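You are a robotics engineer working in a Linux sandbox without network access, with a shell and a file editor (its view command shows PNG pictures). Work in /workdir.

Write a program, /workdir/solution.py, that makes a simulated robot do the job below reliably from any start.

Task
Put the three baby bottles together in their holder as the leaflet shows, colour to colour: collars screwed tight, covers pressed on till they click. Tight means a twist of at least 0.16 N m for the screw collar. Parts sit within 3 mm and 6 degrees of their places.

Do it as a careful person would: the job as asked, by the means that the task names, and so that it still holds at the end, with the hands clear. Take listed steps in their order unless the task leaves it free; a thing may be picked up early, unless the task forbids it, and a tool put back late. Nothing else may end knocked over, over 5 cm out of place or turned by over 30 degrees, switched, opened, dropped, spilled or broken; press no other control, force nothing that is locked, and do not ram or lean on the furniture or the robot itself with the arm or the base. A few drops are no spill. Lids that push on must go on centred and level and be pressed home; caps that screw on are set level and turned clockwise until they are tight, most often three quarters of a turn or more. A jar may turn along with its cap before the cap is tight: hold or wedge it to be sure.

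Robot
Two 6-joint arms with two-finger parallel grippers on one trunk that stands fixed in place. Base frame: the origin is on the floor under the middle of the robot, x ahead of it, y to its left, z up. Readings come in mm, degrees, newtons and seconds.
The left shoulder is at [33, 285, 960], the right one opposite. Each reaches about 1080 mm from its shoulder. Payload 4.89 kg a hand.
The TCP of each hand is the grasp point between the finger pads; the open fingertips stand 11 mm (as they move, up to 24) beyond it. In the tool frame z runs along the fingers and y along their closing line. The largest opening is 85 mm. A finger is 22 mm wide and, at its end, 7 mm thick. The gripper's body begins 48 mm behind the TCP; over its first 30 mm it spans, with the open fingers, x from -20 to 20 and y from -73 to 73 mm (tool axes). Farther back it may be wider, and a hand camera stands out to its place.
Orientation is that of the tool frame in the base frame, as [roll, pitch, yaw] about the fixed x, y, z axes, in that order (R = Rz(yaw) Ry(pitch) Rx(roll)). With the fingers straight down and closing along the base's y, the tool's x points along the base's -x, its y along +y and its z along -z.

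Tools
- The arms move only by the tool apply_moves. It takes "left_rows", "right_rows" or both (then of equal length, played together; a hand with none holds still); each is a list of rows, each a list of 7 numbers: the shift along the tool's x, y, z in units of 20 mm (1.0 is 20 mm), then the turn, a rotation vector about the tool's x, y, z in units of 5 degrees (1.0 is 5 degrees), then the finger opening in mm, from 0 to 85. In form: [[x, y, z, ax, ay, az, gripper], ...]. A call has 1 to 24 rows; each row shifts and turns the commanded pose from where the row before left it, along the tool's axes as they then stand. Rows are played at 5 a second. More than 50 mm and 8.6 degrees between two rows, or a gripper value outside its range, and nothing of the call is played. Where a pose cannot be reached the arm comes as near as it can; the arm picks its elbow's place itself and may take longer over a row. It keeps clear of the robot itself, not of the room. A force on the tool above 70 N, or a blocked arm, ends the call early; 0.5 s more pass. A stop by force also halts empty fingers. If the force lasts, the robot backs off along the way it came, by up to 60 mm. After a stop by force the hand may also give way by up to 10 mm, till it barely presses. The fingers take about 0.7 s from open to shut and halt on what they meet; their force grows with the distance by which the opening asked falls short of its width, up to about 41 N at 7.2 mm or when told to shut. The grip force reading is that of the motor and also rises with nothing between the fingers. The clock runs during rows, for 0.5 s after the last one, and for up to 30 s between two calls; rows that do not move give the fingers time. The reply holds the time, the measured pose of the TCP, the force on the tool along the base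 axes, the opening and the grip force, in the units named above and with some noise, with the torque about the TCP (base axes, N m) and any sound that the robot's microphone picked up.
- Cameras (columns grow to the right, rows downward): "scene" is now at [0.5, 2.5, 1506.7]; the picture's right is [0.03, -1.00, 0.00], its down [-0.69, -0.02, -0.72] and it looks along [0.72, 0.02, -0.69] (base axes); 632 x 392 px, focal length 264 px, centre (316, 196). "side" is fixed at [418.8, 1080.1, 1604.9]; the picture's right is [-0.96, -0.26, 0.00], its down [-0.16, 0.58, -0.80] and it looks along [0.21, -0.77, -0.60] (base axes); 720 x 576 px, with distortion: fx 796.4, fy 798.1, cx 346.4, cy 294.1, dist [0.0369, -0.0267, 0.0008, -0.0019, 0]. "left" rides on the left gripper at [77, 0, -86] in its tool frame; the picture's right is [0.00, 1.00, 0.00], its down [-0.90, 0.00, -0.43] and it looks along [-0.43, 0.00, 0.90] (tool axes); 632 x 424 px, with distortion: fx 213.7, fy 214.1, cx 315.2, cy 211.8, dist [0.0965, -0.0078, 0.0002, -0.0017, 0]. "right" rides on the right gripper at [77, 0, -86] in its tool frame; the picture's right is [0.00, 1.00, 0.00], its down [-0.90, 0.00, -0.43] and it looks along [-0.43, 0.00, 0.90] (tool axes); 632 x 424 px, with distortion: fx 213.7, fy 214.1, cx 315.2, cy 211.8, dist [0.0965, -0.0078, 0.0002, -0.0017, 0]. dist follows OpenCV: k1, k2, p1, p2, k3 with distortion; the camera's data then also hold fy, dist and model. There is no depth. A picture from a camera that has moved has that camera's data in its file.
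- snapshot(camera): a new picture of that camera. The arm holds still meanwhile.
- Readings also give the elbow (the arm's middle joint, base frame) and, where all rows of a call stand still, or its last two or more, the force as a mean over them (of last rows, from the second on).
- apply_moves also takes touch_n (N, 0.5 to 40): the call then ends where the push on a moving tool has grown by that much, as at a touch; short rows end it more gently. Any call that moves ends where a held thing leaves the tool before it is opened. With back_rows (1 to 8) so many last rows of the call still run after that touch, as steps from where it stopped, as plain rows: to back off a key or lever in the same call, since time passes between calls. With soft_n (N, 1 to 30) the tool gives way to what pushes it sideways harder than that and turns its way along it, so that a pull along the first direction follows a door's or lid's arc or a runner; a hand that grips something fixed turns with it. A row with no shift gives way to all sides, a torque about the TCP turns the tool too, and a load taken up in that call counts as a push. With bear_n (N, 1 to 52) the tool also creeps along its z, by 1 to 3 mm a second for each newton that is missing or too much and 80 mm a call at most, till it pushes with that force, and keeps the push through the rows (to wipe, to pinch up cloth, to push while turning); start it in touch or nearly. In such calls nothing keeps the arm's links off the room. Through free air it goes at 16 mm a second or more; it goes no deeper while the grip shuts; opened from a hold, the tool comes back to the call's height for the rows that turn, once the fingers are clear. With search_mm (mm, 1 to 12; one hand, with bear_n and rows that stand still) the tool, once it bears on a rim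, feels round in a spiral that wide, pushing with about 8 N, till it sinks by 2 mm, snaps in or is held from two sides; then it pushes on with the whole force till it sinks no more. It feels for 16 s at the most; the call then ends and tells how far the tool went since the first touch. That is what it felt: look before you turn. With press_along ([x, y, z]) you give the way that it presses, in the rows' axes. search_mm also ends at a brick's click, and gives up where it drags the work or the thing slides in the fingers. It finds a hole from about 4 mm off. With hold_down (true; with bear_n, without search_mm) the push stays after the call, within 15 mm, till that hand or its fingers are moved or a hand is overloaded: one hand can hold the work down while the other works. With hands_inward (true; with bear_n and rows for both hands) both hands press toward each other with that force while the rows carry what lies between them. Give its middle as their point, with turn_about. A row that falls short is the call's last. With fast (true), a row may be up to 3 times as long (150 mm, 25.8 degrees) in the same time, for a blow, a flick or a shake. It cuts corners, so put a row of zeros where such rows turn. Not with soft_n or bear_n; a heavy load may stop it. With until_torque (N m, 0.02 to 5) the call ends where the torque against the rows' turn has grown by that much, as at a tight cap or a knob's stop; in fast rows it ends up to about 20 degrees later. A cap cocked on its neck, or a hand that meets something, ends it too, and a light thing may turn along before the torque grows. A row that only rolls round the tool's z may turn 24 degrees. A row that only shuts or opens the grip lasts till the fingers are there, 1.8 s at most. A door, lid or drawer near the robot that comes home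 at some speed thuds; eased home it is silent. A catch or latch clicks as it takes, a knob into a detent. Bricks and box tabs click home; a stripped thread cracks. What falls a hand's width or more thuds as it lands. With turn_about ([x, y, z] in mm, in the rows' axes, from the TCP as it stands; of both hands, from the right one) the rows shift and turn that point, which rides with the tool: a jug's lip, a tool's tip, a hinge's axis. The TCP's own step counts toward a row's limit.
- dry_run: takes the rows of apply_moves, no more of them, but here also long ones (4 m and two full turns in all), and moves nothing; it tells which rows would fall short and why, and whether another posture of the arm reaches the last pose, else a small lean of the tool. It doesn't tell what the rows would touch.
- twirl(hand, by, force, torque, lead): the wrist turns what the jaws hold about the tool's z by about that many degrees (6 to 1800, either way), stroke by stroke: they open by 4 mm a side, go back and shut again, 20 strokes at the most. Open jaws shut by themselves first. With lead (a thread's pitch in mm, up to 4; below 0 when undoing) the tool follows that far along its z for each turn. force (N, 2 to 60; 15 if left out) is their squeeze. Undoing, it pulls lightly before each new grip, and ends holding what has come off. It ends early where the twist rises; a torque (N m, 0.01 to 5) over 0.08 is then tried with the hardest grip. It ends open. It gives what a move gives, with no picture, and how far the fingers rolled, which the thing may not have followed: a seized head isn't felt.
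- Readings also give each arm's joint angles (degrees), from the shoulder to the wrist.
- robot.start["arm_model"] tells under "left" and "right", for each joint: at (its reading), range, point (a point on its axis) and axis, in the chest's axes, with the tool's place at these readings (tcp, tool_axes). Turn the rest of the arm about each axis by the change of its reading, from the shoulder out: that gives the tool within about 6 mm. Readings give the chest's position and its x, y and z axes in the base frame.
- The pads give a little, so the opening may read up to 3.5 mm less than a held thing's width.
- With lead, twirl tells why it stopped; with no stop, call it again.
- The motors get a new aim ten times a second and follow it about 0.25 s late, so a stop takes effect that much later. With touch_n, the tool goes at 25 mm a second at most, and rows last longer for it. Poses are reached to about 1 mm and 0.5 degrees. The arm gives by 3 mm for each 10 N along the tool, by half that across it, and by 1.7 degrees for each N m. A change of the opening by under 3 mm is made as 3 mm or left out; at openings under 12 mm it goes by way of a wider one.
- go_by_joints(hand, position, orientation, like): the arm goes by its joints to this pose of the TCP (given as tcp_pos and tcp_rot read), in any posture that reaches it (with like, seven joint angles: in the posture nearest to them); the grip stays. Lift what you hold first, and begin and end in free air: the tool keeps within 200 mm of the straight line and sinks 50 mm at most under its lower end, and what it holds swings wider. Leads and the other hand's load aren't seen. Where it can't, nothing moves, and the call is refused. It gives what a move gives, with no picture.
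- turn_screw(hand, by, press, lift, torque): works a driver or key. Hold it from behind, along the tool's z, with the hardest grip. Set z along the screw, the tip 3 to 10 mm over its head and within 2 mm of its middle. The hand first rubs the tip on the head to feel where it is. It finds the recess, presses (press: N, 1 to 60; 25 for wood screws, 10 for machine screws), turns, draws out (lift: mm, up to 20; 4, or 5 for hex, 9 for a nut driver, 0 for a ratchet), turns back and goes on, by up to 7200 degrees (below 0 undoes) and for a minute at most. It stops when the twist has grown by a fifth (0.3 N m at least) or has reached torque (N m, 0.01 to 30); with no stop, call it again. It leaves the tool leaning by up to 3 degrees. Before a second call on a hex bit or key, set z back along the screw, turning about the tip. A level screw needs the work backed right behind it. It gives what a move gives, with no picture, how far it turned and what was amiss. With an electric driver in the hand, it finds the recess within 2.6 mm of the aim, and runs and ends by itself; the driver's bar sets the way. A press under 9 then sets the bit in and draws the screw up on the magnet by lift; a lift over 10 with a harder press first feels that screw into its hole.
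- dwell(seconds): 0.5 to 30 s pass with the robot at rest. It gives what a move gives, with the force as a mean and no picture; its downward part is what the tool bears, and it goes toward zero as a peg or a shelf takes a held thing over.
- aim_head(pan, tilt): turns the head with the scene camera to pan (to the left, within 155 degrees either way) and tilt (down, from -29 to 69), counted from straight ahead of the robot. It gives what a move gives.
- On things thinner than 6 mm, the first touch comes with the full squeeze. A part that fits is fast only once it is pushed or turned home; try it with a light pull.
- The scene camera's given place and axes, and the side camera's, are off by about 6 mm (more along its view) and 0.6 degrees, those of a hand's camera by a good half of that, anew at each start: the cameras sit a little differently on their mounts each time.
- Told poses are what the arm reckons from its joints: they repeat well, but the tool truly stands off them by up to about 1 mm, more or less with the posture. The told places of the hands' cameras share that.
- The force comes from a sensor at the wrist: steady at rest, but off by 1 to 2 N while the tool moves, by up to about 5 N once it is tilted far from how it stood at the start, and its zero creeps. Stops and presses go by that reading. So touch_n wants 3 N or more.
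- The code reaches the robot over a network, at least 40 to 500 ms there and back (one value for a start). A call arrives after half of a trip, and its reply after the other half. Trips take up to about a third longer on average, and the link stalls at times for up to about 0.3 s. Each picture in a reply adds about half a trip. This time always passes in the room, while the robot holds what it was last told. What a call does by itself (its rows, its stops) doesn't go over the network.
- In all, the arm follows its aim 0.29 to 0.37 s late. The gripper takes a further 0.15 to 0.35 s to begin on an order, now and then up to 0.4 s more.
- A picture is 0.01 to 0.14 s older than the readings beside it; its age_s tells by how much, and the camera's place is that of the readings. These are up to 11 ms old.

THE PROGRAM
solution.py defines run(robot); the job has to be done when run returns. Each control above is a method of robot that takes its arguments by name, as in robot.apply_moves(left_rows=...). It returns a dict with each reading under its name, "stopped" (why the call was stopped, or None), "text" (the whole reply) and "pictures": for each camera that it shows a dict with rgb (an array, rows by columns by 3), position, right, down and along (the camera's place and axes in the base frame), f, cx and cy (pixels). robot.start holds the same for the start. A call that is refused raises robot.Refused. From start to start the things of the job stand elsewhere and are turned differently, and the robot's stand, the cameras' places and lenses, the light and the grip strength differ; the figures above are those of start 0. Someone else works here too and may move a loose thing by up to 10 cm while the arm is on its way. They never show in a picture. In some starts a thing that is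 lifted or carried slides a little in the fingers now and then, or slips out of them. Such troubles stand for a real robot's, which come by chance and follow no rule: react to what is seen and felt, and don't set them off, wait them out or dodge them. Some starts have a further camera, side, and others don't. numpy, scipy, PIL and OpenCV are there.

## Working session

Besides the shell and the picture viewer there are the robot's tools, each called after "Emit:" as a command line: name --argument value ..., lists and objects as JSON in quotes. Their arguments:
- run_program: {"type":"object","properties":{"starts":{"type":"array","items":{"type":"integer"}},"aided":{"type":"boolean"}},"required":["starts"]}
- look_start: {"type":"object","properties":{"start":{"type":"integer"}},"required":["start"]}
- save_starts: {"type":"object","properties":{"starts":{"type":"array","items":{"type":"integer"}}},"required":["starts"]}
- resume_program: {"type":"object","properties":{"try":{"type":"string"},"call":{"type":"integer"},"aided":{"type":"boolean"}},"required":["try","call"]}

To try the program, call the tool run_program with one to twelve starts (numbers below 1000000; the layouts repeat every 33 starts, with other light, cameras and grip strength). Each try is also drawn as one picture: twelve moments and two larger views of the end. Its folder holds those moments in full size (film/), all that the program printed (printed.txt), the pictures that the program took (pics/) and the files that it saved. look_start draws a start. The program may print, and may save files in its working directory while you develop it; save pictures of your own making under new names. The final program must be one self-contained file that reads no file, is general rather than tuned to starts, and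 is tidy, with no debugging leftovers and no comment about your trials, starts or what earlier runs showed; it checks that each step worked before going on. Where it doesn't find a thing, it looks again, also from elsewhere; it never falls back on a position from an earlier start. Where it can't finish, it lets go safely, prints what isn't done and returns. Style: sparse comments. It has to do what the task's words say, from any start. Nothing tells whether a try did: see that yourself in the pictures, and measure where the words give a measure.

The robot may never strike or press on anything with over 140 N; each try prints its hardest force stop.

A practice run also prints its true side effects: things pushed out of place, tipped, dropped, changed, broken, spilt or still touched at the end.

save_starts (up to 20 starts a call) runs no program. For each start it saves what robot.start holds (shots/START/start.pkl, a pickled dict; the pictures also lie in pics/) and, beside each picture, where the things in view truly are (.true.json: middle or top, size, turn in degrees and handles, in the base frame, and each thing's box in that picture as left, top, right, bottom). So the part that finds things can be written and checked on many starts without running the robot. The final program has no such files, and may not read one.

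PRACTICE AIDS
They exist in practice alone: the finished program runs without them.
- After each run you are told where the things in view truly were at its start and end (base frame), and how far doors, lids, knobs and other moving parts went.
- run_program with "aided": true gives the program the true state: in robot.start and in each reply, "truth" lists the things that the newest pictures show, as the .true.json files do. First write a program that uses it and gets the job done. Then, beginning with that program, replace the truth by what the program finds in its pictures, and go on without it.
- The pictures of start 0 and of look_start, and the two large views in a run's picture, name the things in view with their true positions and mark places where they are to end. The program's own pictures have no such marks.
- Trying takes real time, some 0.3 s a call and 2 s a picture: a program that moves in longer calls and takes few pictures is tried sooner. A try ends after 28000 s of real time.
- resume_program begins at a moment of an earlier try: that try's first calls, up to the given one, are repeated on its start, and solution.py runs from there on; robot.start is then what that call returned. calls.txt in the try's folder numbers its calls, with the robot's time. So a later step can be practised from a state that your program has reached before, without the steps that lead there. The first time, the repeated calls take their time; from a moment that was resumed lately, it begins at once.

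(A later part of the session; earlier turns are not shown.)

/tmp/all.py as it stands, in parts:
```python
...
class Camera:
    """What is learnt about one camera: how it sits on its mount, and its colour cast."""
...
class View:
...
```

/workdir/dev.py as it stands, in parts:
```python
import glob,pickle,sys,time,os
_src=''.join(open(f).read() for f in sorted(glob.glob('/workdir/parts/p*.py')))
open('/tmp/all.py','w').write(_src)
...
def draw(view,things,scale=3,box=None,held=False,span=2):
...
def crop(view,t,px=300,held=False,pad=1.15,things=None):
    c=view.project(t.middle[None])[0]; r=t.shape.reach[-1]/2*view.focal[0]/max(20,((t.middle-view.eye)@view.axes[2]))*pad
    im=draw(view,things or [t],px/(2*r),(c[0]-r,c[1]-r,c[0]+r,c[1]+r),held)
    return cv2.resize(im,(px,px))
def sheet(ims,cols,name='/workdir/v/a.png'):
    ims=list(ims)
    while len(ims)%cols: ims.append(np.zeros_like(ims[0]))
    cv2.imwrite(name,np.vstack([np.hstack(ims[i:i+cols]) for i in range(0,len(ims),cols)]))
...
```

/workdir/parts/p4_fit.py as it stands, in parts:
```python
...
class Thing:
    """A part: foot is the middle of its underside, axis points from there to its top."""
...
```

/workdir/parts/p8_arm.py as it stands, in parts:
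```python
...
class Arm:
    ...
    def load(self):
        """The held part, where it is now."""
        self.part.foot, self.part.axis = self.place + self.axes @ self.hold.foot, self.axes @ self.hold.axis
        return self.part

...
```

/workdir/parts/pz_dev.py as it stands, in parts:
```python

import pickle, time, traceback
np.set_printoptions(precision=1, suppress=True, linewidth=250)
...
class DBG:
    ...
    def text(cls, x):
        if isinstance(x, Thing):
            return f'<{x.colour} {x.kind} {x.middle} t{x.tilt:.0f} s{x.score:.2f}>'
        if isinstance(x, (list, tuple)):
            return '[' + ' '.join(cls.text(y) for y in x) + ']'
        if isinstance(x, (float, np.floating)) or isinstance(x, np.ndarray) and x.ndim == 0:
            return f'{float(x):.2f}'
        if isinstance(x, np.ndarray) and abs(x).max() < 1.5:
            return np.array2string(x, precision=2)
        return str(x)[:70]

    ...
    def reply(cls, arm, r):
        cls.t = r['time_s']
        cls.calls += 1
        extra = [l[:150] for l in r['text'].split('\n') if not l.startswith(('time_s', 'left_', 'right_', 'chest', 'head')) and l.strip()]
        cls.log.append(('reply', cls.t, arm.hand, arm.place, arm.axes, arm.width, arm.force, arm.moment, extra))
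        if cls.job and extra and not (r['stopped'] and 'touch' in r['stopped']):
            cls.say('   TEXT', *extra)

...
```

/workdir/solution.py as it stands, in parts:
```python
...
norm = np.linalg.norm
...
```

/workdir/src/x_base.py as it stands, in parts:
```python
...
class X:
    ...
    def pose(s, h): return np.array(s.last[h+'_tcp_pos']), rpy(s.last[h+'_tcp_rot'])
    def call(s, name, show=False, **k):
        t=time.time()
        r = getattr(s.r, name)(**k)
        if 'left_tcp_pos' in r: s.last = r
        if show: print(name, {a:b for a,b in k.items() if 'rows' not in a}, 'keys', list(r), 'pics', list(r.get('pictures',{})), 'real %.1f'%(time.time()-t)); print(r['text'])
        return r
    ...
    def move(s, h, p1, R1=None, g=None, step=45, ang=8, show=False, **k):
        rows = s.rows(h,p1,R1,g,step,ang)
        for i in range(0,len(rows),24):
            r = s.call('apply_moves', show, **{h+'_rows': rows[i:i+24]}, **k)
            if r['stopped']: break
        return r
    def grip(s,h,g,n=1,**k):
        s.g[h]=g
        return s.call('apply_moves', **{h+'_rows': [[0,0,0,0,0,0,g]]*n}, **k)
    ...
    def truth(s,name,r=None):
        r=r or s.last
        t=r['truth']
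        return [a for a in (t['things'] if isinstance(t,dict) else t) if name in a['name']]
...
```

```bash
cd /workdir; ls runs/013_start10 | head; cat runs/013_start10/trace.txt; tail -5 runs/013_start10/calls.txt | cut -c1-200
```

```text
calls.txt
film
film.png
log.pkl
pics
printed.txt
solution.py
trace.txt
   3.0 c1    TEXT right joints allow a turn about the tool's z of: [210.0, -140.0]
   5.1 c2    TEXT left joints allow a turn about the tool's z of: [160.0, -180.0]
   8.3 c4    TEXT left joints allow a turn about the tool's z of: [240.0, -100.0]
  11.2 c6    TEXT left joints allow a turn about the tool's z of: [190.0, -150.0]
  13.8 c8    TEXT left joints allow a turn about the tool's z of: [160.0, -180.0]
  16.7 c10    TEXT left joints allow a turn about the tool's z of: [80.0, -260.0]
  20.0 c12    TEXT left joints allow a turn about the tool's z of: [10.0, -330.0]
  25.4 c14    TEXT left joints allow a turn about the tool's z of: [140.0, -210.0]
  28.4 c15    TEXT right joints allow a turn about the tool's z of: [170.0, -170.0]
  31.5 c17    TEXT right joints allow a turn about the tool's z of: [90.0, -250.0]
  34.4 c19    TEXT right joints allow a turn about the tool's z of: [150.0, -200.0]
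  37.0 c21    TEXT right joints allow a turn about the tool's z of: [180.0, -160.0]
  39.9 c23    TEXT right joints allow a turn about the tool's z of: [250.0, -90.0]
  43.2 c25    TEXT right joints allow a turn about the tool's z of: [320.0, -20.0]
  43.2 c26 survey 18 [[ 4.9  1.1  2.6  0.3 -0.1 -0.3] [ 5.   1.6 -6.1  0.2  0.2 -0.4]]
  43.2 c26 plan <pink bottle [850.3 226.8 800.1] t0 s0.69> left 0 0.72 0.67
  76.0 c27    TEXT right joints allow a turn about the tool's z of: [210.0, -140.0]
  80.5 c28    TEXT left joints allow a turn about the tool's z of: [160.0, -180.0]
  80.5 c29    p12 target pink bottle s0.64/133 d [-0.5  0.6 -0.4] a0.1 err [0.8 0.4 0.7] tilt 0/0
  81.9 c30    TEXT left joints allow a turn about the tool's z of: [160.0, -180.0]
  83.0 c31    TEXT left joints allow a turn about the tool's z of: [160.0, -180.0]
  84.1 c32    TEXT left joints allow a turn about the tool's z of: [160.0, -180.0]
  87.8 c33    TEXT left joints allow a turn about the tool's z of: [160.0, -180.0]
  87.8 c33 at part [ 0.13  0.28 -0.29] None
  90.0 c34    TEXT left joints allow a turn about the tool's z of: [160.0, -180.0]
  90.0 c34 gripped 48.00 [-0.2  0.7 -0.5]
  92.1 c35    TEXT left joints allow a turn about the tool's z of: [160.0, -180.0]
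  94.5 c36    TEXT left joints allow a turn about the tool's z of: [150.0, -200.0]
  94.5 c37    p13 hold pink bottle s0.56/190 d [-0.5 -0.1  1. ] a0.6 err [ 1.  -0.9  0.1] tilt 0/0
  94.5 c37    p13 holder pink ring s0.64/250 d [0.  0.2 0.2] a0.0 
  94.5 c37    p13 stack pink ring s0.64/91 d [ 0.  -0.1 -0. ] a0.0 
  95.9 c38    TEXT left joints allow a turn about the tool's z of: [150.0, -200.0]
  99.7 c39    TEXT left joints allow a turn about the tool's z of: [150.0, -200.0] stopped in row 16 (left hand): the force on the tool changed by as muc
  99.7 c39 lowered [-0.01 -0.06 -0.03] stopped in row 16 (left hand): the force on the tool changed by as muc [-0.2  0.3  0. ] 48.00
 101.0 c40    TEXT left joints allow a turn about the tool's z of: [150.0, -200.0]
 103.1 c41    TEXT left joints allow a turn about the tool's z of: [150.0, -200.0]
 103.1 c42    p14 holder pink bottle s0.65/423 d [ 0.2  0.4 -0. ] a0.0 err [ 1.2  0.3 -0. ] tilt 0/0
 103.1 c42    p14 stack pink bottle s0.70/128 d [ 0.1  0.  -0. ] a0.0 err [ 1.3  0.3 -0. ] tilt 0/0
 103.1 c42    p14 placed pink bottle s0.68/129 d [-0.2 -0.1 -0.2] a0.4 err [ 1.2  0.2 -0.2] tilt 0/0
 103.1 c42 plan <yellow bottle [579.2 410.5 799.5] t0 s0.61> left 0 0.60 0.25
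 107.2 c43    TEXT left joints allow a turn about the tool's z of: [140.0, -200.0]
 107.2 c44    p15 target yellow bottle s0.60/133 d [ 0.8  0.2 -0.1] a0.2 err [-0.   0.7  0.4] tilt 0/0
 108.7 c45    TEXT left joints allow a turn about the tool's z of: [140.0, -200.0]
 109.8 c46    TEXT left joints allow a turn about the tool's z of: [140.0, -200.0]
 110.9 c47    TEXT left joints allow a turn about the tool's z of: [140.0, -200.0]
 114.6 c48    TEXT left joints allow a turn about the tool's z of: [140.0, -200.0]
 114.6 c48 at part [-0.35 -0.19  0.64] None
 116.5 c49    TEXT left joints allow a turn about the tool's z of: [140.0, -200.0]
 116.5 c49 gripped 49.20 [-0.4  0.2  2.4]
 118.7 c50    TEXT left joints allow a turn about the tool's z of: [140.0, -200.0]
 121.7 c51    TEXT left joints allow a turn about the tool's z of: [110.0, -230.0]
 121.7 c52    p16 hold yellow bottle s0.49/190 d [-0.7  0.3  0.6] a0.1 err [ 1.  -1.  -0.8] tilt 0/1
 121.7 c52    p16 holder yellow ring s0.58/109 d [ 0.5 -0.9 -0. ] a0.0 
 121.7 c52    p16 stack yellow ring s0.54/92 d [ 0.  0. -0.] a0.0 
 123.1 c53    TEXT left joints allow a turn about the tool's z of: [110.0, -230.0]
 124.2 c54    TEXT left joints allow a turn about the tool's z of: [110.0, -230.0]
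 125.3 c55    TEXT left joints allow a turn about the tool's z of: [110.0, -230.0]
 129.1 c56    TEXT left joints allow a turn about the tool's z of: [110.0, -230.0] stopped in row 16 (left hand): the force on the tool changed by as muc
 129.1 c56 lowered [ 0.29  0.57 -0.42] stopped in row 16 (left hand): the force on the tool changed by as muc [0.1 0.5 0.3] 49.20
 130.5 c57    TEXT left joints allow a turn about the tool's z of: [110.0, -230.0]
 132.6 c58    TEXT left joints allow a turn about the tool's z of: [110.0, -230.0]
 132.6 c59    p17 holder yellow bottle s0.57/298 d [ 0.3  0.6 -0. ] a0.0 err [ 1.3 -0.8 -0. ] tilt 0/0
 132.6 c59    p17 stack yellow bottle s0.58/128 d [ 0.   0.2 -0. ] a0.0 err [ 1.3 -0.6 -0. ] tilt 0/0
 132.6 c59    p17 placed yellow bottle s0.59/129 d [-0.4 -0.3  0.1] a0.6 err [ 1.  -0.9  0.1] tilt 1/0
 132.6 c59 plan <green bottle [751.9 352.2 799. ] t0 s0.56> left 0 0.27 1.35
 135.7 c60    TEXT left joints allow a turn about the tool's z of: [90.0, -250.0]
 135.7 c61    p18 target green bottle s0.52/133 d [ 0.1 -0.7 -0. ] a0.0 err [ 0.9 -0.5  0. ] tilt 0/0
 137.1 c62    TEXT left joints allow a turn about the tool's z of: [90.0, -250.0]
 138.2 c63    TEXT left joints allow a turn about the tool's z of: [90.0, -250.0]
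 139.3 c64    TEXT left joints allow a turn about the tool's z of: [90.0, -250.0]
 143.0 c65    TEXT left joints allow a turn about the tool's z of: [90.0, -250.0]
 143.0 c65 at part [ 0.89 -0.08 -0.49] None
 145.1 c66    TEXT left joints allow a turn about the tool's z of: [90.0, -250.0]
 145.1 c66 gripped 49.60 [ 0.   0.7 -0.4]
 147.2 c67    TEXT left joints allow a turn about the tool's z of: [90.0, -250.0]
 150.5 c68    TEXT left joints allow a turn about the tool's z of: [100.0, -240.0]
 150.5 c69    p19 hold green bottle s0.49/193 d [-0.   0.3  0.2] a0.5 err [ 0.8 -0.9 -0.9] tilt 1/0
 150.5 c69    p19 holder green ring s0.54/440 d [-0.6  1.3  0.1] a0.0 
 150.5 c69    p19 stack green ring s0.59/92 d [ 0.3 -0.   0. ] a0.0 
 151.9 c70    TEXT left joints allow a turn about the tool's z of: [100.0, -240.0]
 153.0 c71    TEXT left joints allow a turn about the tool's z of: [100.0, -240.0]
 154.1 c72    TEXT left joints allow a turn about the tool's z of: [100.0, -240.0]
 157.9 c73    TEXT left joints allow a turn about the tool's z of: [100.0, -240.0] stopped in row 16 (left hand): the force on the tool changed by as muc
 157.9 c73 lowered [ 0.38  0.19 -0.29] stopped in row 16 (left hand): the force on the tool changed by as muc [-0.1  0.7 -0.2] 49.60
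 159.2 c74    TEXT left joints allow a turn about the tool's z of: [100.0, -240.0]
 161.3 c75    TEXT left joints allow a turn about the tool's z of: [100.0, -240.0]
 161.3 c76    p20 holder green bottle s0.54/551 d [0.4 0.2 0. ] a0.0 err [-0.  -1.1  0. ] tilt 0/0
 161.3 c76    p20 stack green bottle s0.61/128 d [ 0.5  0.3 -0. ] a0.0 err [ 0.5 -0.7  0. ] tilt 0/0
 161.3 c76    p20 placed green bottle s0.60/128 d [-0.  -0.4 -0.6] a0.3 err [ 0.4 -1.2 -0.6] tilt 0/0
 161.3 c76 plan <blue vent [ 758.9 -265.2  760.5] t77 s0.77> right -30 6.41 2.16
 167.6 c77    TEXT left joints allow a turn about the tool's z of: [140.0, -210.0]
 168.8 c78    TEXT left joints allow a turn about the tool's z of: [140.0, -210.0]
 173.8 c79    TEXT right joints allow a turn about the tool's z of: [290.0, -50.0]
 173.8 c80    p21 target blue vent s0.77/115 d [-0.  -0.4  0.1] a0.1 err [-0.1 -1.6 -0.4] tilt 77/77
 173.8 c80    p21 review beige teat s0.02/32 d [0.  0.3 0. ] a0.0 err [ 0.6 -0.8  0.7] tilt 24/25
 175.7 c81    TEXT right joints allow a turn about the tool's z of: [290.0, -50.0]
 178.2 c82    TEXT right joints allow a turn about the tool's z of: [320.0, -20.0]
 181.4 c84    TEXT right joints allow a turn about the tool's z of: [250.0, -90.0]
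 184.5 c86    TEXT right joints allow a turn about the tool's z of: [180.0, -160.0]
 188.3 c88    TEXT right joints allow a turn about the tool's z of: [80.0, -260.0]
 188.3 c89 search [<beige teat [ 692.6 -133.3  766. ] t24 s1.00>]
 188.3 c89 plan <blue vent [ 758.9 -265.6  760.6] t77 s0.77> right 45 3.00 4.33
 192.5 c90    TEXT right joints allow a turn about the tool's z of: [110.0, -230.0]
 192.5 c91    p26 target blue vent s0.85/89 d [-0.  0.  0.] a0.8 err [ 0.  -1.4 -0.6] tilt 76/77
 193.9 c92    TEXT right joints allow a turn about the tool's z of: [110.0, -230.0]
 195.0 c93    TEXT right joints allow a turn about the tool's z of: [110.0, -230.0]
 196.2 c94    TEXT right joints allow a turn about the tool's z of: [110.0, -230.0]
 199.9 c95    TEXT right joints allow a turn about the tool's z of: [110.0, -230.0]
 199.9 c95 at part [-0.4  -0.76 -0.44] None
 201.4 c96    TEXT right joints allow a turn about the tool's z of: [110.0, -230.0]
 201.4 c96 gripped 19.60 [-0.9 -1.7  0. ]
 203.5 c97    TEXT right joints allow a turn about the tool's z of: [110.0, -230.0]
 205.2 c98    TEXT right joints allow a turn about the tool's z of: [110.0, -230.0]
 209.5 c99    TEXT right joints allow a turn about the tool's z of: [10.0, -340.0]
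 210.7 c100    TEXT right joints allow a turn about the tool's z of: [10.0, -340.0]
 210.7 c101    p27 hold blue vent s0.57/74 d [-0.4  0.4 -0.9] a2.2 err [ 1.2 -0.6  0.3] tilt 2/2
 210.7 c101    p27 holder yellow bottle s0.63/174 d [ 1.4 -0.9 -0. ] a0.0 err [ 1.7 -0.9  0.2] tilt 0/0
 210.7 c101    p27 stack yellow bottle s0.08/4 d [ 0.1  0.1 -0. ] a0.0 err [ 1.8 -0.8  0.2] tilt 0/0
 212.1 c102    TEXT right joints allow a turn about the tool's z of: [10.0, -340.0]
 213.2 c103    TEXT right joints allow a turn about the tool's z of: [10.0, -340.0]
 214.3 c104    TEXT right joints allow a turn about the tool's z of: [10.0, -340.0]
 219.5 c105    TEXT right joints allow a turn about the tool's z of: [10.0, -340.0] stopped in row 22 (right hand): the force on the tool changed by as mu
 219.5 c105 lowered [-0.54  0.27  0.81] stopped in row 22 (right hand): the force on the tool changed by as mu [0.  0.4 1.2] 19.60
 220.8 c106    TEXT right joints allow a turn about the tool's z of: [10.0, -340.0]
 223.3 c107    TEXT right joints allow a turn about the tool's z of: [10.0, -340.0]
 223.3 c108    p28 holder blue vent s0.61/181 d [0.  0.9 0. ] a0.0 err [ 0.9 -0.9  0. ] tilt 0/0
 223.3 c108    p28 stack blue vent s0.58/65 d [-0.2  0.2 -0. ] a0.0 err [ 0.7 -0.7  0. ] tilt 0/0
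 223.3 c108    p28 placed blue vent s0.78/44 d [-0. -0. -0.] a2.1 err [0.2 0.1 0. ] tilt 2/0
 223.3 c108 plan <blue vent [ 820.8 -185.2  794.5] t0 s0.74> right 0 1.01 0.66
 226.8 c109    TEXT right joints allow a turn about the tool's z of: [10.0, -330.0]
 226.8 c110    p29 target blue vent s0.84/64 d [-0.6  0.1  0.1] a0.1 err [ 0.2 -1.2  0.5] tilt 0/0
 228.2 c111    TEXT right joints allow a turn about the tool's z of: [10.0, -330.0]
 229.3 c112    TEXT right joints allow a turn about the tool's z of: [10.0, -330.0]
 230.5 c113    TEXT right joints allow a turn about the tool's z of: [10.0, -330.0]
 234.2 c114    TEXT right joints allow a turn about the tool's z of: [10.0, -330.0]
 234.2 c114 at part [ 0.59  0.12 -0.68] None
 235.7 c115    TEXT right joints allow a turn about the tool's z of: [10.0, -330.0]
 235.7 c115 gripped 19.60 [ 0.3 -0.6  0.3]
 237.8 c116    TEXT right joints allow a turn about the tool's z of: [10.0, -330.0]
 239.2 c117    TEXT right joints allow a turn about the tool's z of: [10.0, -330.0]
 241.4 c118    TEXT right joints allow a turn about the tool's z of: [10.0, -330.0]
 241.4 c119    p30 hold blue vent s0.63/118 d [-0.7  0.5  0.4] a0.6 err [ 0.2 -1.4  0.2] tilt 0/0
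 241.4 c119    p30 holder pink bottle s0.54/518 d [-0.9 -1.  -0. ] a0.0 err [ 1.5 -1.5  0.1] tilt 0/0
 241.4 c119    p30 stack pink bottle s0.50/96 d [-0.4 -0.5 -0. ] a0.0 err [ 1.1 -2.   0.1] tilt 0/0
 242.8 c120    TEXT right joints allow a turn about the tool's z of: [10.0, -330.0]
 243.9 c121    TEXT right joints allow a turn about the tool's z of: [10.0, -330.0]
 245.0 c122    TEXT right joints allow a turn about the tool's z of: [10.0, -330.0]
 250.1 c123    TEXT right joints allow a turn about the tool's z of: [10.0, -330.0] stopped in row 22 (right hand): the force on the tool changed by as mu
 250.1 c123 lowered [-0.38  0.07  0.09] stopped in row 22 (right hand): the force on the tool changed by as mu [ 0.  -0.2  1.7] 19.60
 251.6 c124    TEXT right joints allow a turn about the tool's z of: [10.0, -330.0]
 254.2 c125    TEXT right joints allow a turn about the tool's z of: [10.0, -330.0]
 254.2 c126    p31 holder blue vent s0.53/527 d [-0.3  0.3  0. ] a0.0 err [ 0.8 -1.7  0. ] tilt 0/0
 254.2 c126    p31 stack blue vent s0.52/140 d [-0.2 -0.   0. ] a0.0 err [ 0.5 -1.8  0. ] tilt 0/0
 254.2 c126    p31 placed blue vent s0.84/56 d [0.1 0.1 0.2] a0.9 err [ 0.2 -1.6  0.2] tilt 1/0
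 254.2 c126 plan <blue vent [ 820.5 -407.5  782.6] t0 s0.78> right 0 0.37 0.38
 258.1 c127    TEXT right joints allow a turn about the tool's z of: [50.0, -300.0]
 258.1 c128    p32 target blue vent s0.80/70 d [-0.6  0.2 -0. ] a0.9 err [-0.3 -1.7  0.6] tilt 1/0
 259.4 c129    TEXT right joints allow a turn about the tool's z of: [50.0, -300.0]
 260.5 c130    TEXT right joints allow a turn about the tool's z of: [40.0, -300.0]
 261.7 c131    TEXT right joints allow a turn about the tool's z of: [50.0, -300.0]
 265.4 c132    TEXT right joints allow a turn about the tool's z of: [40.0, -300.0]
 265.4 c132 at part [ 0.31 -0.63 -0.25] None
 266.7 c133    TEXT right joints allow a turn about the tool's z of: [40.0, -300.0]
 266.7 c133 gripped 20.00 [ 0.1 -0.7  1. ]
 268.8 c134    TEXT right joints allow a turn about the tool's z of: [40.0, -300.0]
 270.3 c135    TEXT right joints allow a turn about the tool's z of: [40.0, -300.0]
 273.2 c136    TEXT right joints allow a turn about the tool's z of: [20.0, -320.0]
 273.2 c137    p33 hold blue vent s0.61/121 d [-0.3 -0.  -0.7] a1.0 err [ 0.3 -1.4  0.8] tilt 1/1
 273.2 c137    p33 holder green bottle s0.55/526 d [-0.4  0.3  0. ] a0.0 err [-0.1 -1.7  0.1] tilt 0/0
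 273.2 c137    p33 stack green bottle s0.51/97 d [ 0.   0.1 -0. ] a0.0 err [-0.1 -1.6  0.1] tilt 0/0
 274.7 c138    TEXT right joints allow a turn about the tool's z of: [20.0, -320.0]
 275.8 c139    TEXT right joints allow a turn about the tool's z of: [20.0, -320.0]
 277.0 c140    TEXT right joints allow a turn about the tool's z of: [20.0, -320.0]
 282.0 c141    TEXT right joints allow a turn about the tool's z of: [20.0, -320.0] stopped in row 22 (right hand): the force on the tool changed by as mu
 282.0 c141 lowered [-0.32  0.88  0.98] stopped in row 22 (right hand): the force on the tool changed by as mu [ 0.1 -1.2  1.6] 20.00
 283.3 c142    TEXT right joints allow a turn about the tool's z of: [20.0, -320.0]
 285.9 c143    TEXT right joints allow a turn about the tool's z of: [20.0, -320.0]
 285.9 c144    p34 holder blue vent s0.53/542 d [-0.2  0.2 -0.1] a0.0 err [ 0.7 -1.4 -0.1] tilt 0/0
 285.9 c144    p34 stack blue vent s0.53/136 d [-0.7  0.6 -0. ] a0.0 err [-0.  -0.8 -0.1] tilt 0/0
 285.9 c144    p34 placed blue vent s0.85/56 d [-0.1  0.2 -0. ] a0.6 err [-0.1 -0.3 -0.2] tilt 1/0
 285.9 c144 plan <beige teat [ 692.6 -133.3  766. ] t24 s1.00> left 0 3.16 0.59
 292.2 c145    TEXT right joints allow a turn about the tool's z of: [210.0, -140.0]
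 297.9 c146    TEXT left joints allow a turn about the tool's z of: [280.0, -70.0]
 299.4 c147    TEXT left joints allow a turn about the tool's z of: [290.0, -60.0]
 299.4 c148    p35 target beige teat s1.01/84 d [-0.3  1.4  0.3] a0.9 err [0.2 0.2 0.3] tilt 25/25
 300.9 c149    TEXT left joints allow a turn about the tool's z of: [290.0, -60.0]
 302.0 c150    TEXT left joints allow a turn about the tool's z of: [290.0, -60.0]
 303.1 c151    TEXT left joints allow a turn about the tool's z of: [290.0, -60.0]
 306.8 c152    TEXT left joints allow a turn about the tool's z of: [290.0, -60.0]
 306.8 c152 at part [-0.57  0.2  -0.41] None
 309.0 c153    TEXT left joints allow a turn about the tool's z of: [290.0, -60.0]
 309.0 c153 gripped 21.20 [ 0.3 -0.3 -0.3]
 310.1 c154    TEXT left joints allow a turn about the tool's z of: [290.0, -60.0]
 312.2 c155    TEXT left joints allow a turn about the tool's z of: [290.0, -60.0]
 315.3 c156    TEXT left joints allow a turn about the tool's z of: [290.0, -60.0]
 320.8 c157    TEXT left joints allow a turn about the tool's z of: [140.0, -210.0]
 321.8 c158    TEXT left joints allow a turn about the tool's z of: [140.0, -210.0]
 327.1 c159    TEXT right joints allow a turn about the tool's z of: [320.0, -20.0]
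 330.7 c161    TEXT right joints allow a turn about the tool's z of: [230.0, -110.0]
 333.2 c163    TEXT right joints allow a turn about the tool's z of: [180.0, -160.0]
 336.8 c165    TEXT right joints allow a turn about the tool's z of: [80.0, -260.0]
 336.8 c166 search [<beige teat [ 691.6 -133.5  766.6] t24 s1.00>]
 336.8 c166 plan <beige teat [ 691.6 -133.5  766.6] t24 s1.00> right 0 2.31 0.21
 340.8 c167    TEXT right joints allow a turn about the tool's z of: [90.0, -260.0]
 340.8 c168    p40 target beige teat s1.00/92 d [0.  0.1 0.4] a1.7 err [ 0.6 -1.5  1. ] tilt 22/25
 342.2 c169    TEXT right joints allow a turn about the tool's z of: [90.0, -260.0]
 343.3 c170    TEXT right joints allow a turn about the tool's z of: [90.0, -260.0]
 344.5 c171    TEXT right joints allow a turn about the tool's z of: [90.0, -260.0]
 348.2 c172    TEXT right joints allow a turn about the tool's z of: [90.0, -260.0]
 348.2 c172 at part [0.44 0.11 0.72] None
 350.7 c173    TEXT right joints allow a turn about the tool's z of: [90.0, -260.0] stopped in row 1 (right hand): the held thing left the tool; the comma
 350.7 c173 gripped 26.80 [-0.4 -1.3 -1. ]
 352.6 c174    TEXT right joints allow a turn about the tool's z of: [90.0, -260.0] stopped in row 7 (right hand): the held thing left the tool; the comma
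 352.6 c174 END real 195.93 cpu 39.82
170 343.3 s apply_moves
171 344.5 s apply_moves
172 348.2 s apply_moves
173 350.7 s apply_moves
174 352.6 s apply_moves
```

```bash
cd /workdir; sed -i "s/and l.strip()\]/and l.strip() and 'joints allow' not in l]/; s/if cls.job and extra and not (r\['stopped'\] and 'touch' in r\['stopped'\]):/if cls.job and any('force on the tool changed' not in l for l in extra):/; s/l\[:150\]/l[:260]/; s/return str(x)\[:70\]/return re.sub(r'stopped in row (\\\\d+) \\\\(\\\\w+ hand\\\\):', r'stop\\\\1', str(x)).replace('the force on the tool changed by as much', 'touch')[:170 if isinstance(x, str) and 'force on the tool changed' not in x else 60 if not isinstance(x, str) else 12]/; s/^import pickle, time/import re, pickle, time/" parts/pz_dev.py; python - <<'E'
import pickle,numpy as np
np.set_printoptions(precision=1, suppress=True, linewidth=200)
L,P=pickle.load(open('/workdir/runs/013_start10/log.pkl','rb'))
for l in L:
    if l[0]=='reply' and (l[1]>346 or 306<l[1]<313): print(l[1],l[3],l[5],l[6],[e for e in l[8] if 'allow' not in e])
E
ls runs/013_start10/film; grep -n "return re.sub" parts/pz_dev.py
```

```text
306.8 [ 691.7 -128.   773.7] 47.6 [ 0.3 -0.1 -0.6] []
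309.0 [ 692. -128.  774.] 21.2 [ 0.3 -0.3 -0.3] []
310.1 [ 692. -128.  774.] 47.6 [ 0.5 -0.4 -0.2] []
312.2 [ 691.8 -128.   853.3] 47.6 [ 0.3 -0.3 -0.9] []
348.2 [ 692.1 -130.2  775.7] 48.0 [-0.3 -0.9 -0.2] []
350.7 [ 691.3 -130.1  775.9] 26.8 [-0.4 -1.3 -1. ] ['stopped in row 1 (right hand): the held thing left the tool; the commanded pose is now the measured one']
352.6 [ 704.7 -123.9  854. ] 26.0 [-0.8 -1.3 -1. ] ['stopped in row 7 (right hand): the held thing left the tool; the commanded pose is now the measured one']
00_0s.png
01_17s.png
02_37s.png
03_82s.png
04_100s.png
05_122s.png
06_153s.png
07_185s.png
08_221s.png
09_265s.png
10_315s.png
11_353s.png
30:        return re.sub(r'stopped in row (\d+) \(\w+ hand\):', r'stop\1', str(x)).replace('the force on the tool changed by as much', 'touch')[:170 if isinstance(x, str) and 'force on the tool changed' not in x else 60 if not isinstance(x, str) else 12]
```

View /workdir/runs/013_start10/film.png

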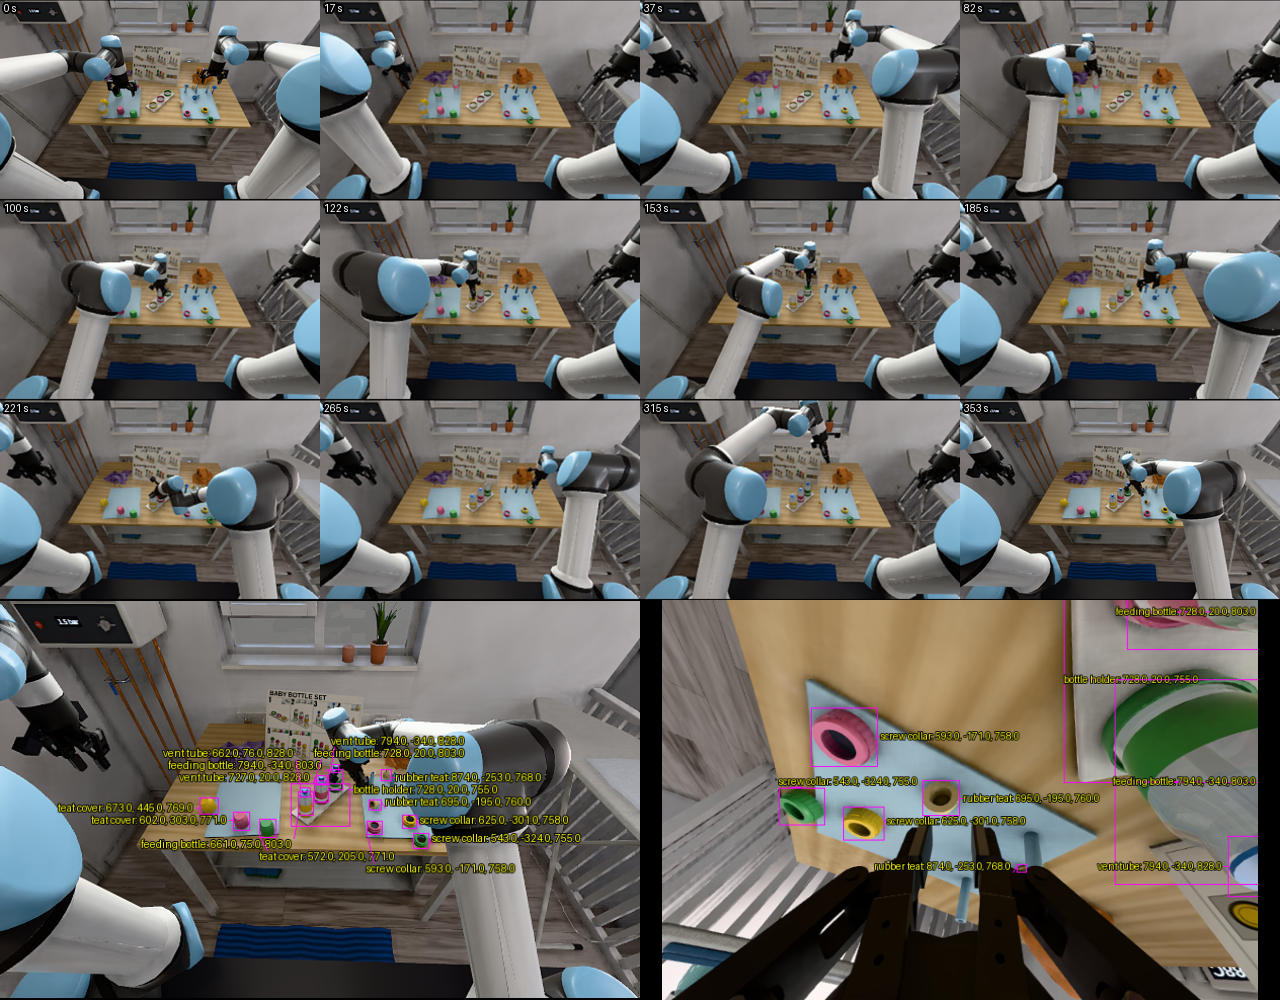

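```bash
cd /workdir; cat > /tmp/e.py <<'E'
def run(robot):
    x=X(robot); h='right'; p,R=x.pose(h)
    def b(tag): 
        r=x.last; print(tag,r['time_s'],r[h+'_tcp_pos'],'w',r[h+'_width'],'g',r[h+'_grasp_force'],'F',r[h+'_force'],(r['stopped'] or '')[28:60])
    def tr():
        r=x.call('snapshot',camera='scene'); t=min(x.truth('rubber',r),key=lambda a:np.linalg.norm(np.array(a['centre'][:2])-p[:2])); print('    ',t['centre'],t['tilt'])
    for g in (25,22,20,17,12,0):
        x.grip(h,g); b(f'g{g}'); x.grip(h,g,4); b('   wait'); tr()
        x.move(h,p+[0,0,4],R); b('   up'); tr(); x.move(h,p,R); x.grip(h,48); tr()
E
cat src/x_base.py /tmp/e.py > solution.py
```

```text
(no output)
```

Emit:
resume_program --try "013_start10" --call 172 --aided true

```text
start 10: the program ran to its end; ended at 392 s after 48 calls; force stops 0; side effects: none; picture: runs/014_start10/film.png
truly, at the start (base frame, mm): bottle holder middle [728.0, 20.0, 755.0], turned 141.0 degrees; feeding bottle middle [751.0, 352.0, 799.0], turned 48.0 degrees; vent tube middle [820.0, -184.0, 794.0], turned -90.0 degrees; rubber teat middle [692.0, -132.0, 766.0], turned 123.0 degrees; feeding bottle middle [849.0, 227.0, 799.0], turned 180.0 degrees; vent tube middle [759.0, -264.0, 761.0], turned -138.0 degrees; rubber teat middle [697.0, -418.0, 764.0], turned 152.0 degrees; feeding bottle middle [580.0, 410.0, 799.0], turned 172.0 degrees; vent tube middle [820.0, -406.0, 782.0], turned 176.0 degrees; rubber teat middle [874.0, -253.0, 768.0], turned -85.0 degrees; screw collar middle [543.0, -324.0, 755.0], turned 120.0 degrees; teat cover middle [572.0, 205.0, 771.0], turned -122.0 degrees; screw collar middle [593.0, -171.0, 758.0], turned 14.0 degrees; teat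 cover middle [602.0, 303.0, 771.0], turned -15.0 degrees; screw collar middle [625.0, -301.0, 758.0], turned 12.0 degrees; teat cover middle [673.0, 445.0, 769.0], turned 76.0 degrees
truly, at the end (base frame, mm): bottle holder middle [728.0, 20.0, 755.0], turned 141.0 degrees; feeding bottle middle [794.0, -34.0, 803.0], turned 33.0 degrees; vent tube middle [727.0, 20.0, 828.0], turned -75.0 degrees; rubber teat middle [690.0, -130.0, 766.0], turned 115.0 degrees; feeding bottle middle [728.0, 20.0, 803.0], turned 150.0 degrees; vent tube middle [662.0, 76.0, 828.0], turned 126.0 degrees; rubber teat middle [697.0, -418.0, 764.0], turned 152.0 degrees; feeding bottle middle [661.0, 75.0, 803.0], turned 113.0 degrees; vent tube middle [794.0, -34.0, 828.0], turned 177.0 degrees; rubber teat middle [874.0, -253.0, 768.0], turned -85.0 degrees; screw collar middle [543.0, -324.0, 755.0], turned 120.0 degrees; teat cover middle [572.0, 205.0, 771.0], turned -122.0 degrees; screw collar middle [593.0, -171.0, 758.0], turned 14.0 degrees; teat cover middle [602.0, 303.0, 771.0], turned -15.0 degrees; screw collar middle [625.0, -301.0, 758.0], turned 12.0 degrees; teat cover middle [673.0, 445.0, 769.0], turned 76.0 degrees
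g25 349.7 [691.3, -130.1, 775.7] w 25.2 g 3.1 F [-0.4, -1.6, -0.7] 
   wait 351.2 [691.3, -130.1, 775.7] w 25.2 g 2.7 F [0.0, -1.2, -0.8] 
     [690.0, -132.0, 766.0] 25
   up 352.3 [692.8, -130.1, 779.3] w 25.2 g 2.6 F [0.3, -1.3, -0.4] 
     [692.0, -132.0, 770.0] 25
     [691.0, -132.0, 766.0] 25
g22 357.0 [692.3, -130.3, 775.7] w 20.0 g 22.9 F [0.0, -1.5, -0.3] 
   wait 357.7 [692.3, -130.3, 775.7] w 26.0 g 2.7 F [0.3, -1.5, -0.2] ): the held thing left the tool;
     [691.0, -132.0, 766.0] 25
   up 359.6 [692.2, -130.5, 779.5] w 26.4 g 2.0 F [0.4, -0.7, -0.8] ): the held thing left the tool;
     [689.0, -131.0, 766.0] 23
     [690.0, -131.0, 766.0] 22
g20 363.9 [692.1, -130.1, 776.1] w 21.2 g 12.8 F [-0.3, -0.6, 0.4] 
   wait 365.4 [692.1, -130.1, 776.1] w 22.4 g 9.1 F [0.0, -0.6, 0.2] 
     [690.0, -130.0, 766.0] 22
   up 366.6 [692.1, -130.1, 779.1] w 22.4 g 9.2 F [-0.1, -0.9, -1.0] 
     [690.0, -130.0, 768.0] 22
     [690.0, -131.0, 766.0] 23
g17 371.9 [692.3, -130.8, 776.0] w 20.8 g 16.6 F [-0.7, -1.4, 0.1] 
   wait 373.4 [692.3, -130.8, 776.0] w 20.8 g 16.5 F [-0.5, -1.1, 0.3] 
     [690.0, -131.0, 766.0] 23
   up 374.5 [692.0, -130.1, 779.3] w 20.8 g 16.2 F [0.1, -1.6, -0.3] 
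     [690.0, -130.0, 769.0] 23
     [690.0, -130.0, 766.0] 21
g12 379.5 [692.5, -130.3, 775.5] w 19.2 g 31.7 F [0.0, -1.5, 0.0] 
   wait 381.0 [692.5, -130.3, 775.5] w 19.2 g 31.8 F [-0.3, -1.6, 0.0] 
     [690.0, -130.0, 766.0] 23
   up 382.1 [692.3, -130.1, 779.6] w 19.2 g 31.2 F [-0.2, -1.1, -0.2] 
     [690.0, -130.0, 770.0] 23
     [690.0, -130.0, 766.0] 22
g0 386.4 [692.5, -130.1, 775.6] w 19.2 g 32.1 F [0.0, -1.3, -0.8] 
   wait 387.9 [692.5, -130.1, 775.7] w 19.2 g 31.4 F [0.1, -1.1, -1.0] 
     [690.0, -130.0, 766.0] 22
   up 389.1 [691.6, -130.7, 779.6] w 19.2 g 31.8 F [0.6, -1.3, -1.0] 
     [689.0, -131.0, 770.0] 22
     [690.0, -130.0, 766.0] 22
```

```bash
cd /workdir; sed -i "s#sorted(glob.glob('/workdir/parts/p\*.py'))#sorted(glob.glob('/workdir/parts/p*.py'))#" dev.py; cat >> dev.py <<'E'
def run_log(name):
    d=glob.glob(f'/workdir/runs/{name}*')[0]; return pickle.load(open(d+'/log.pkl','rb'))
def run_view(P,i):
    p=dict(P[i]); p['rgb']=cv2.imdecode(p['rgb'],1); c=Camera(); c.mount=P[max(i,min(12,len(P)-1))]['mount'] if i>=12 else next((q['mount'] for q in P[12:] if q['hand']==p['hand']),p['mount']); c.gain=next((q['gain'] for q in P[12:] if q['hand']==p['hand']),p['gain'])
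    v=View(p,c,(p['tcp'],p['axes']),p['width']); v.pic=p; v.hand=p['hand']; return v
E
cat > show.py <<'E'
import dev; from dev import *
# show.py run pic[:tag[:zoom]] ...
L,P=run_log(sys.argv[1]); ims=[]
for a in sys.argv[2:]:
    i,*r=a.split(':'); i=int(i); v=run_view(P,i); tag=r[0] if r else ''
    fits=[l for l in L if l[0]=='fit' and l[3]==i and (tag in ('','all') or l[2]==tag)]
    if tag in ('','all','none'):
        T=[Thing(*t) for l in fits if l[2] not in ('stack','hold') for t in l[4]] if tag!='none' else []
        im=draw(v,T,1) if T else np.ascontiguousarray(v.pic['rgb'][:,:,::-1])
        if tag=='all': im[v.clear==0]=im[v.clear==0]//2+np.uint8([0,60,0])
        ims.append(cv2.resize(im,(632,424)))
    else:
        T=[Thing(*t) for t in fits[-1][4]]; pad=float(r[1]) if len(r)>1 else 1.3
        im=crop(v,T[-1],424,tag=='hold',pad,T); ims.append(cv2.copyMakeBorder(im,0,0,104,104,0))
sheet(ims,min(2,len(ims)))
E
python show.py 013 21:all 27:all 27:hold 28
```

```text
(no output)
```

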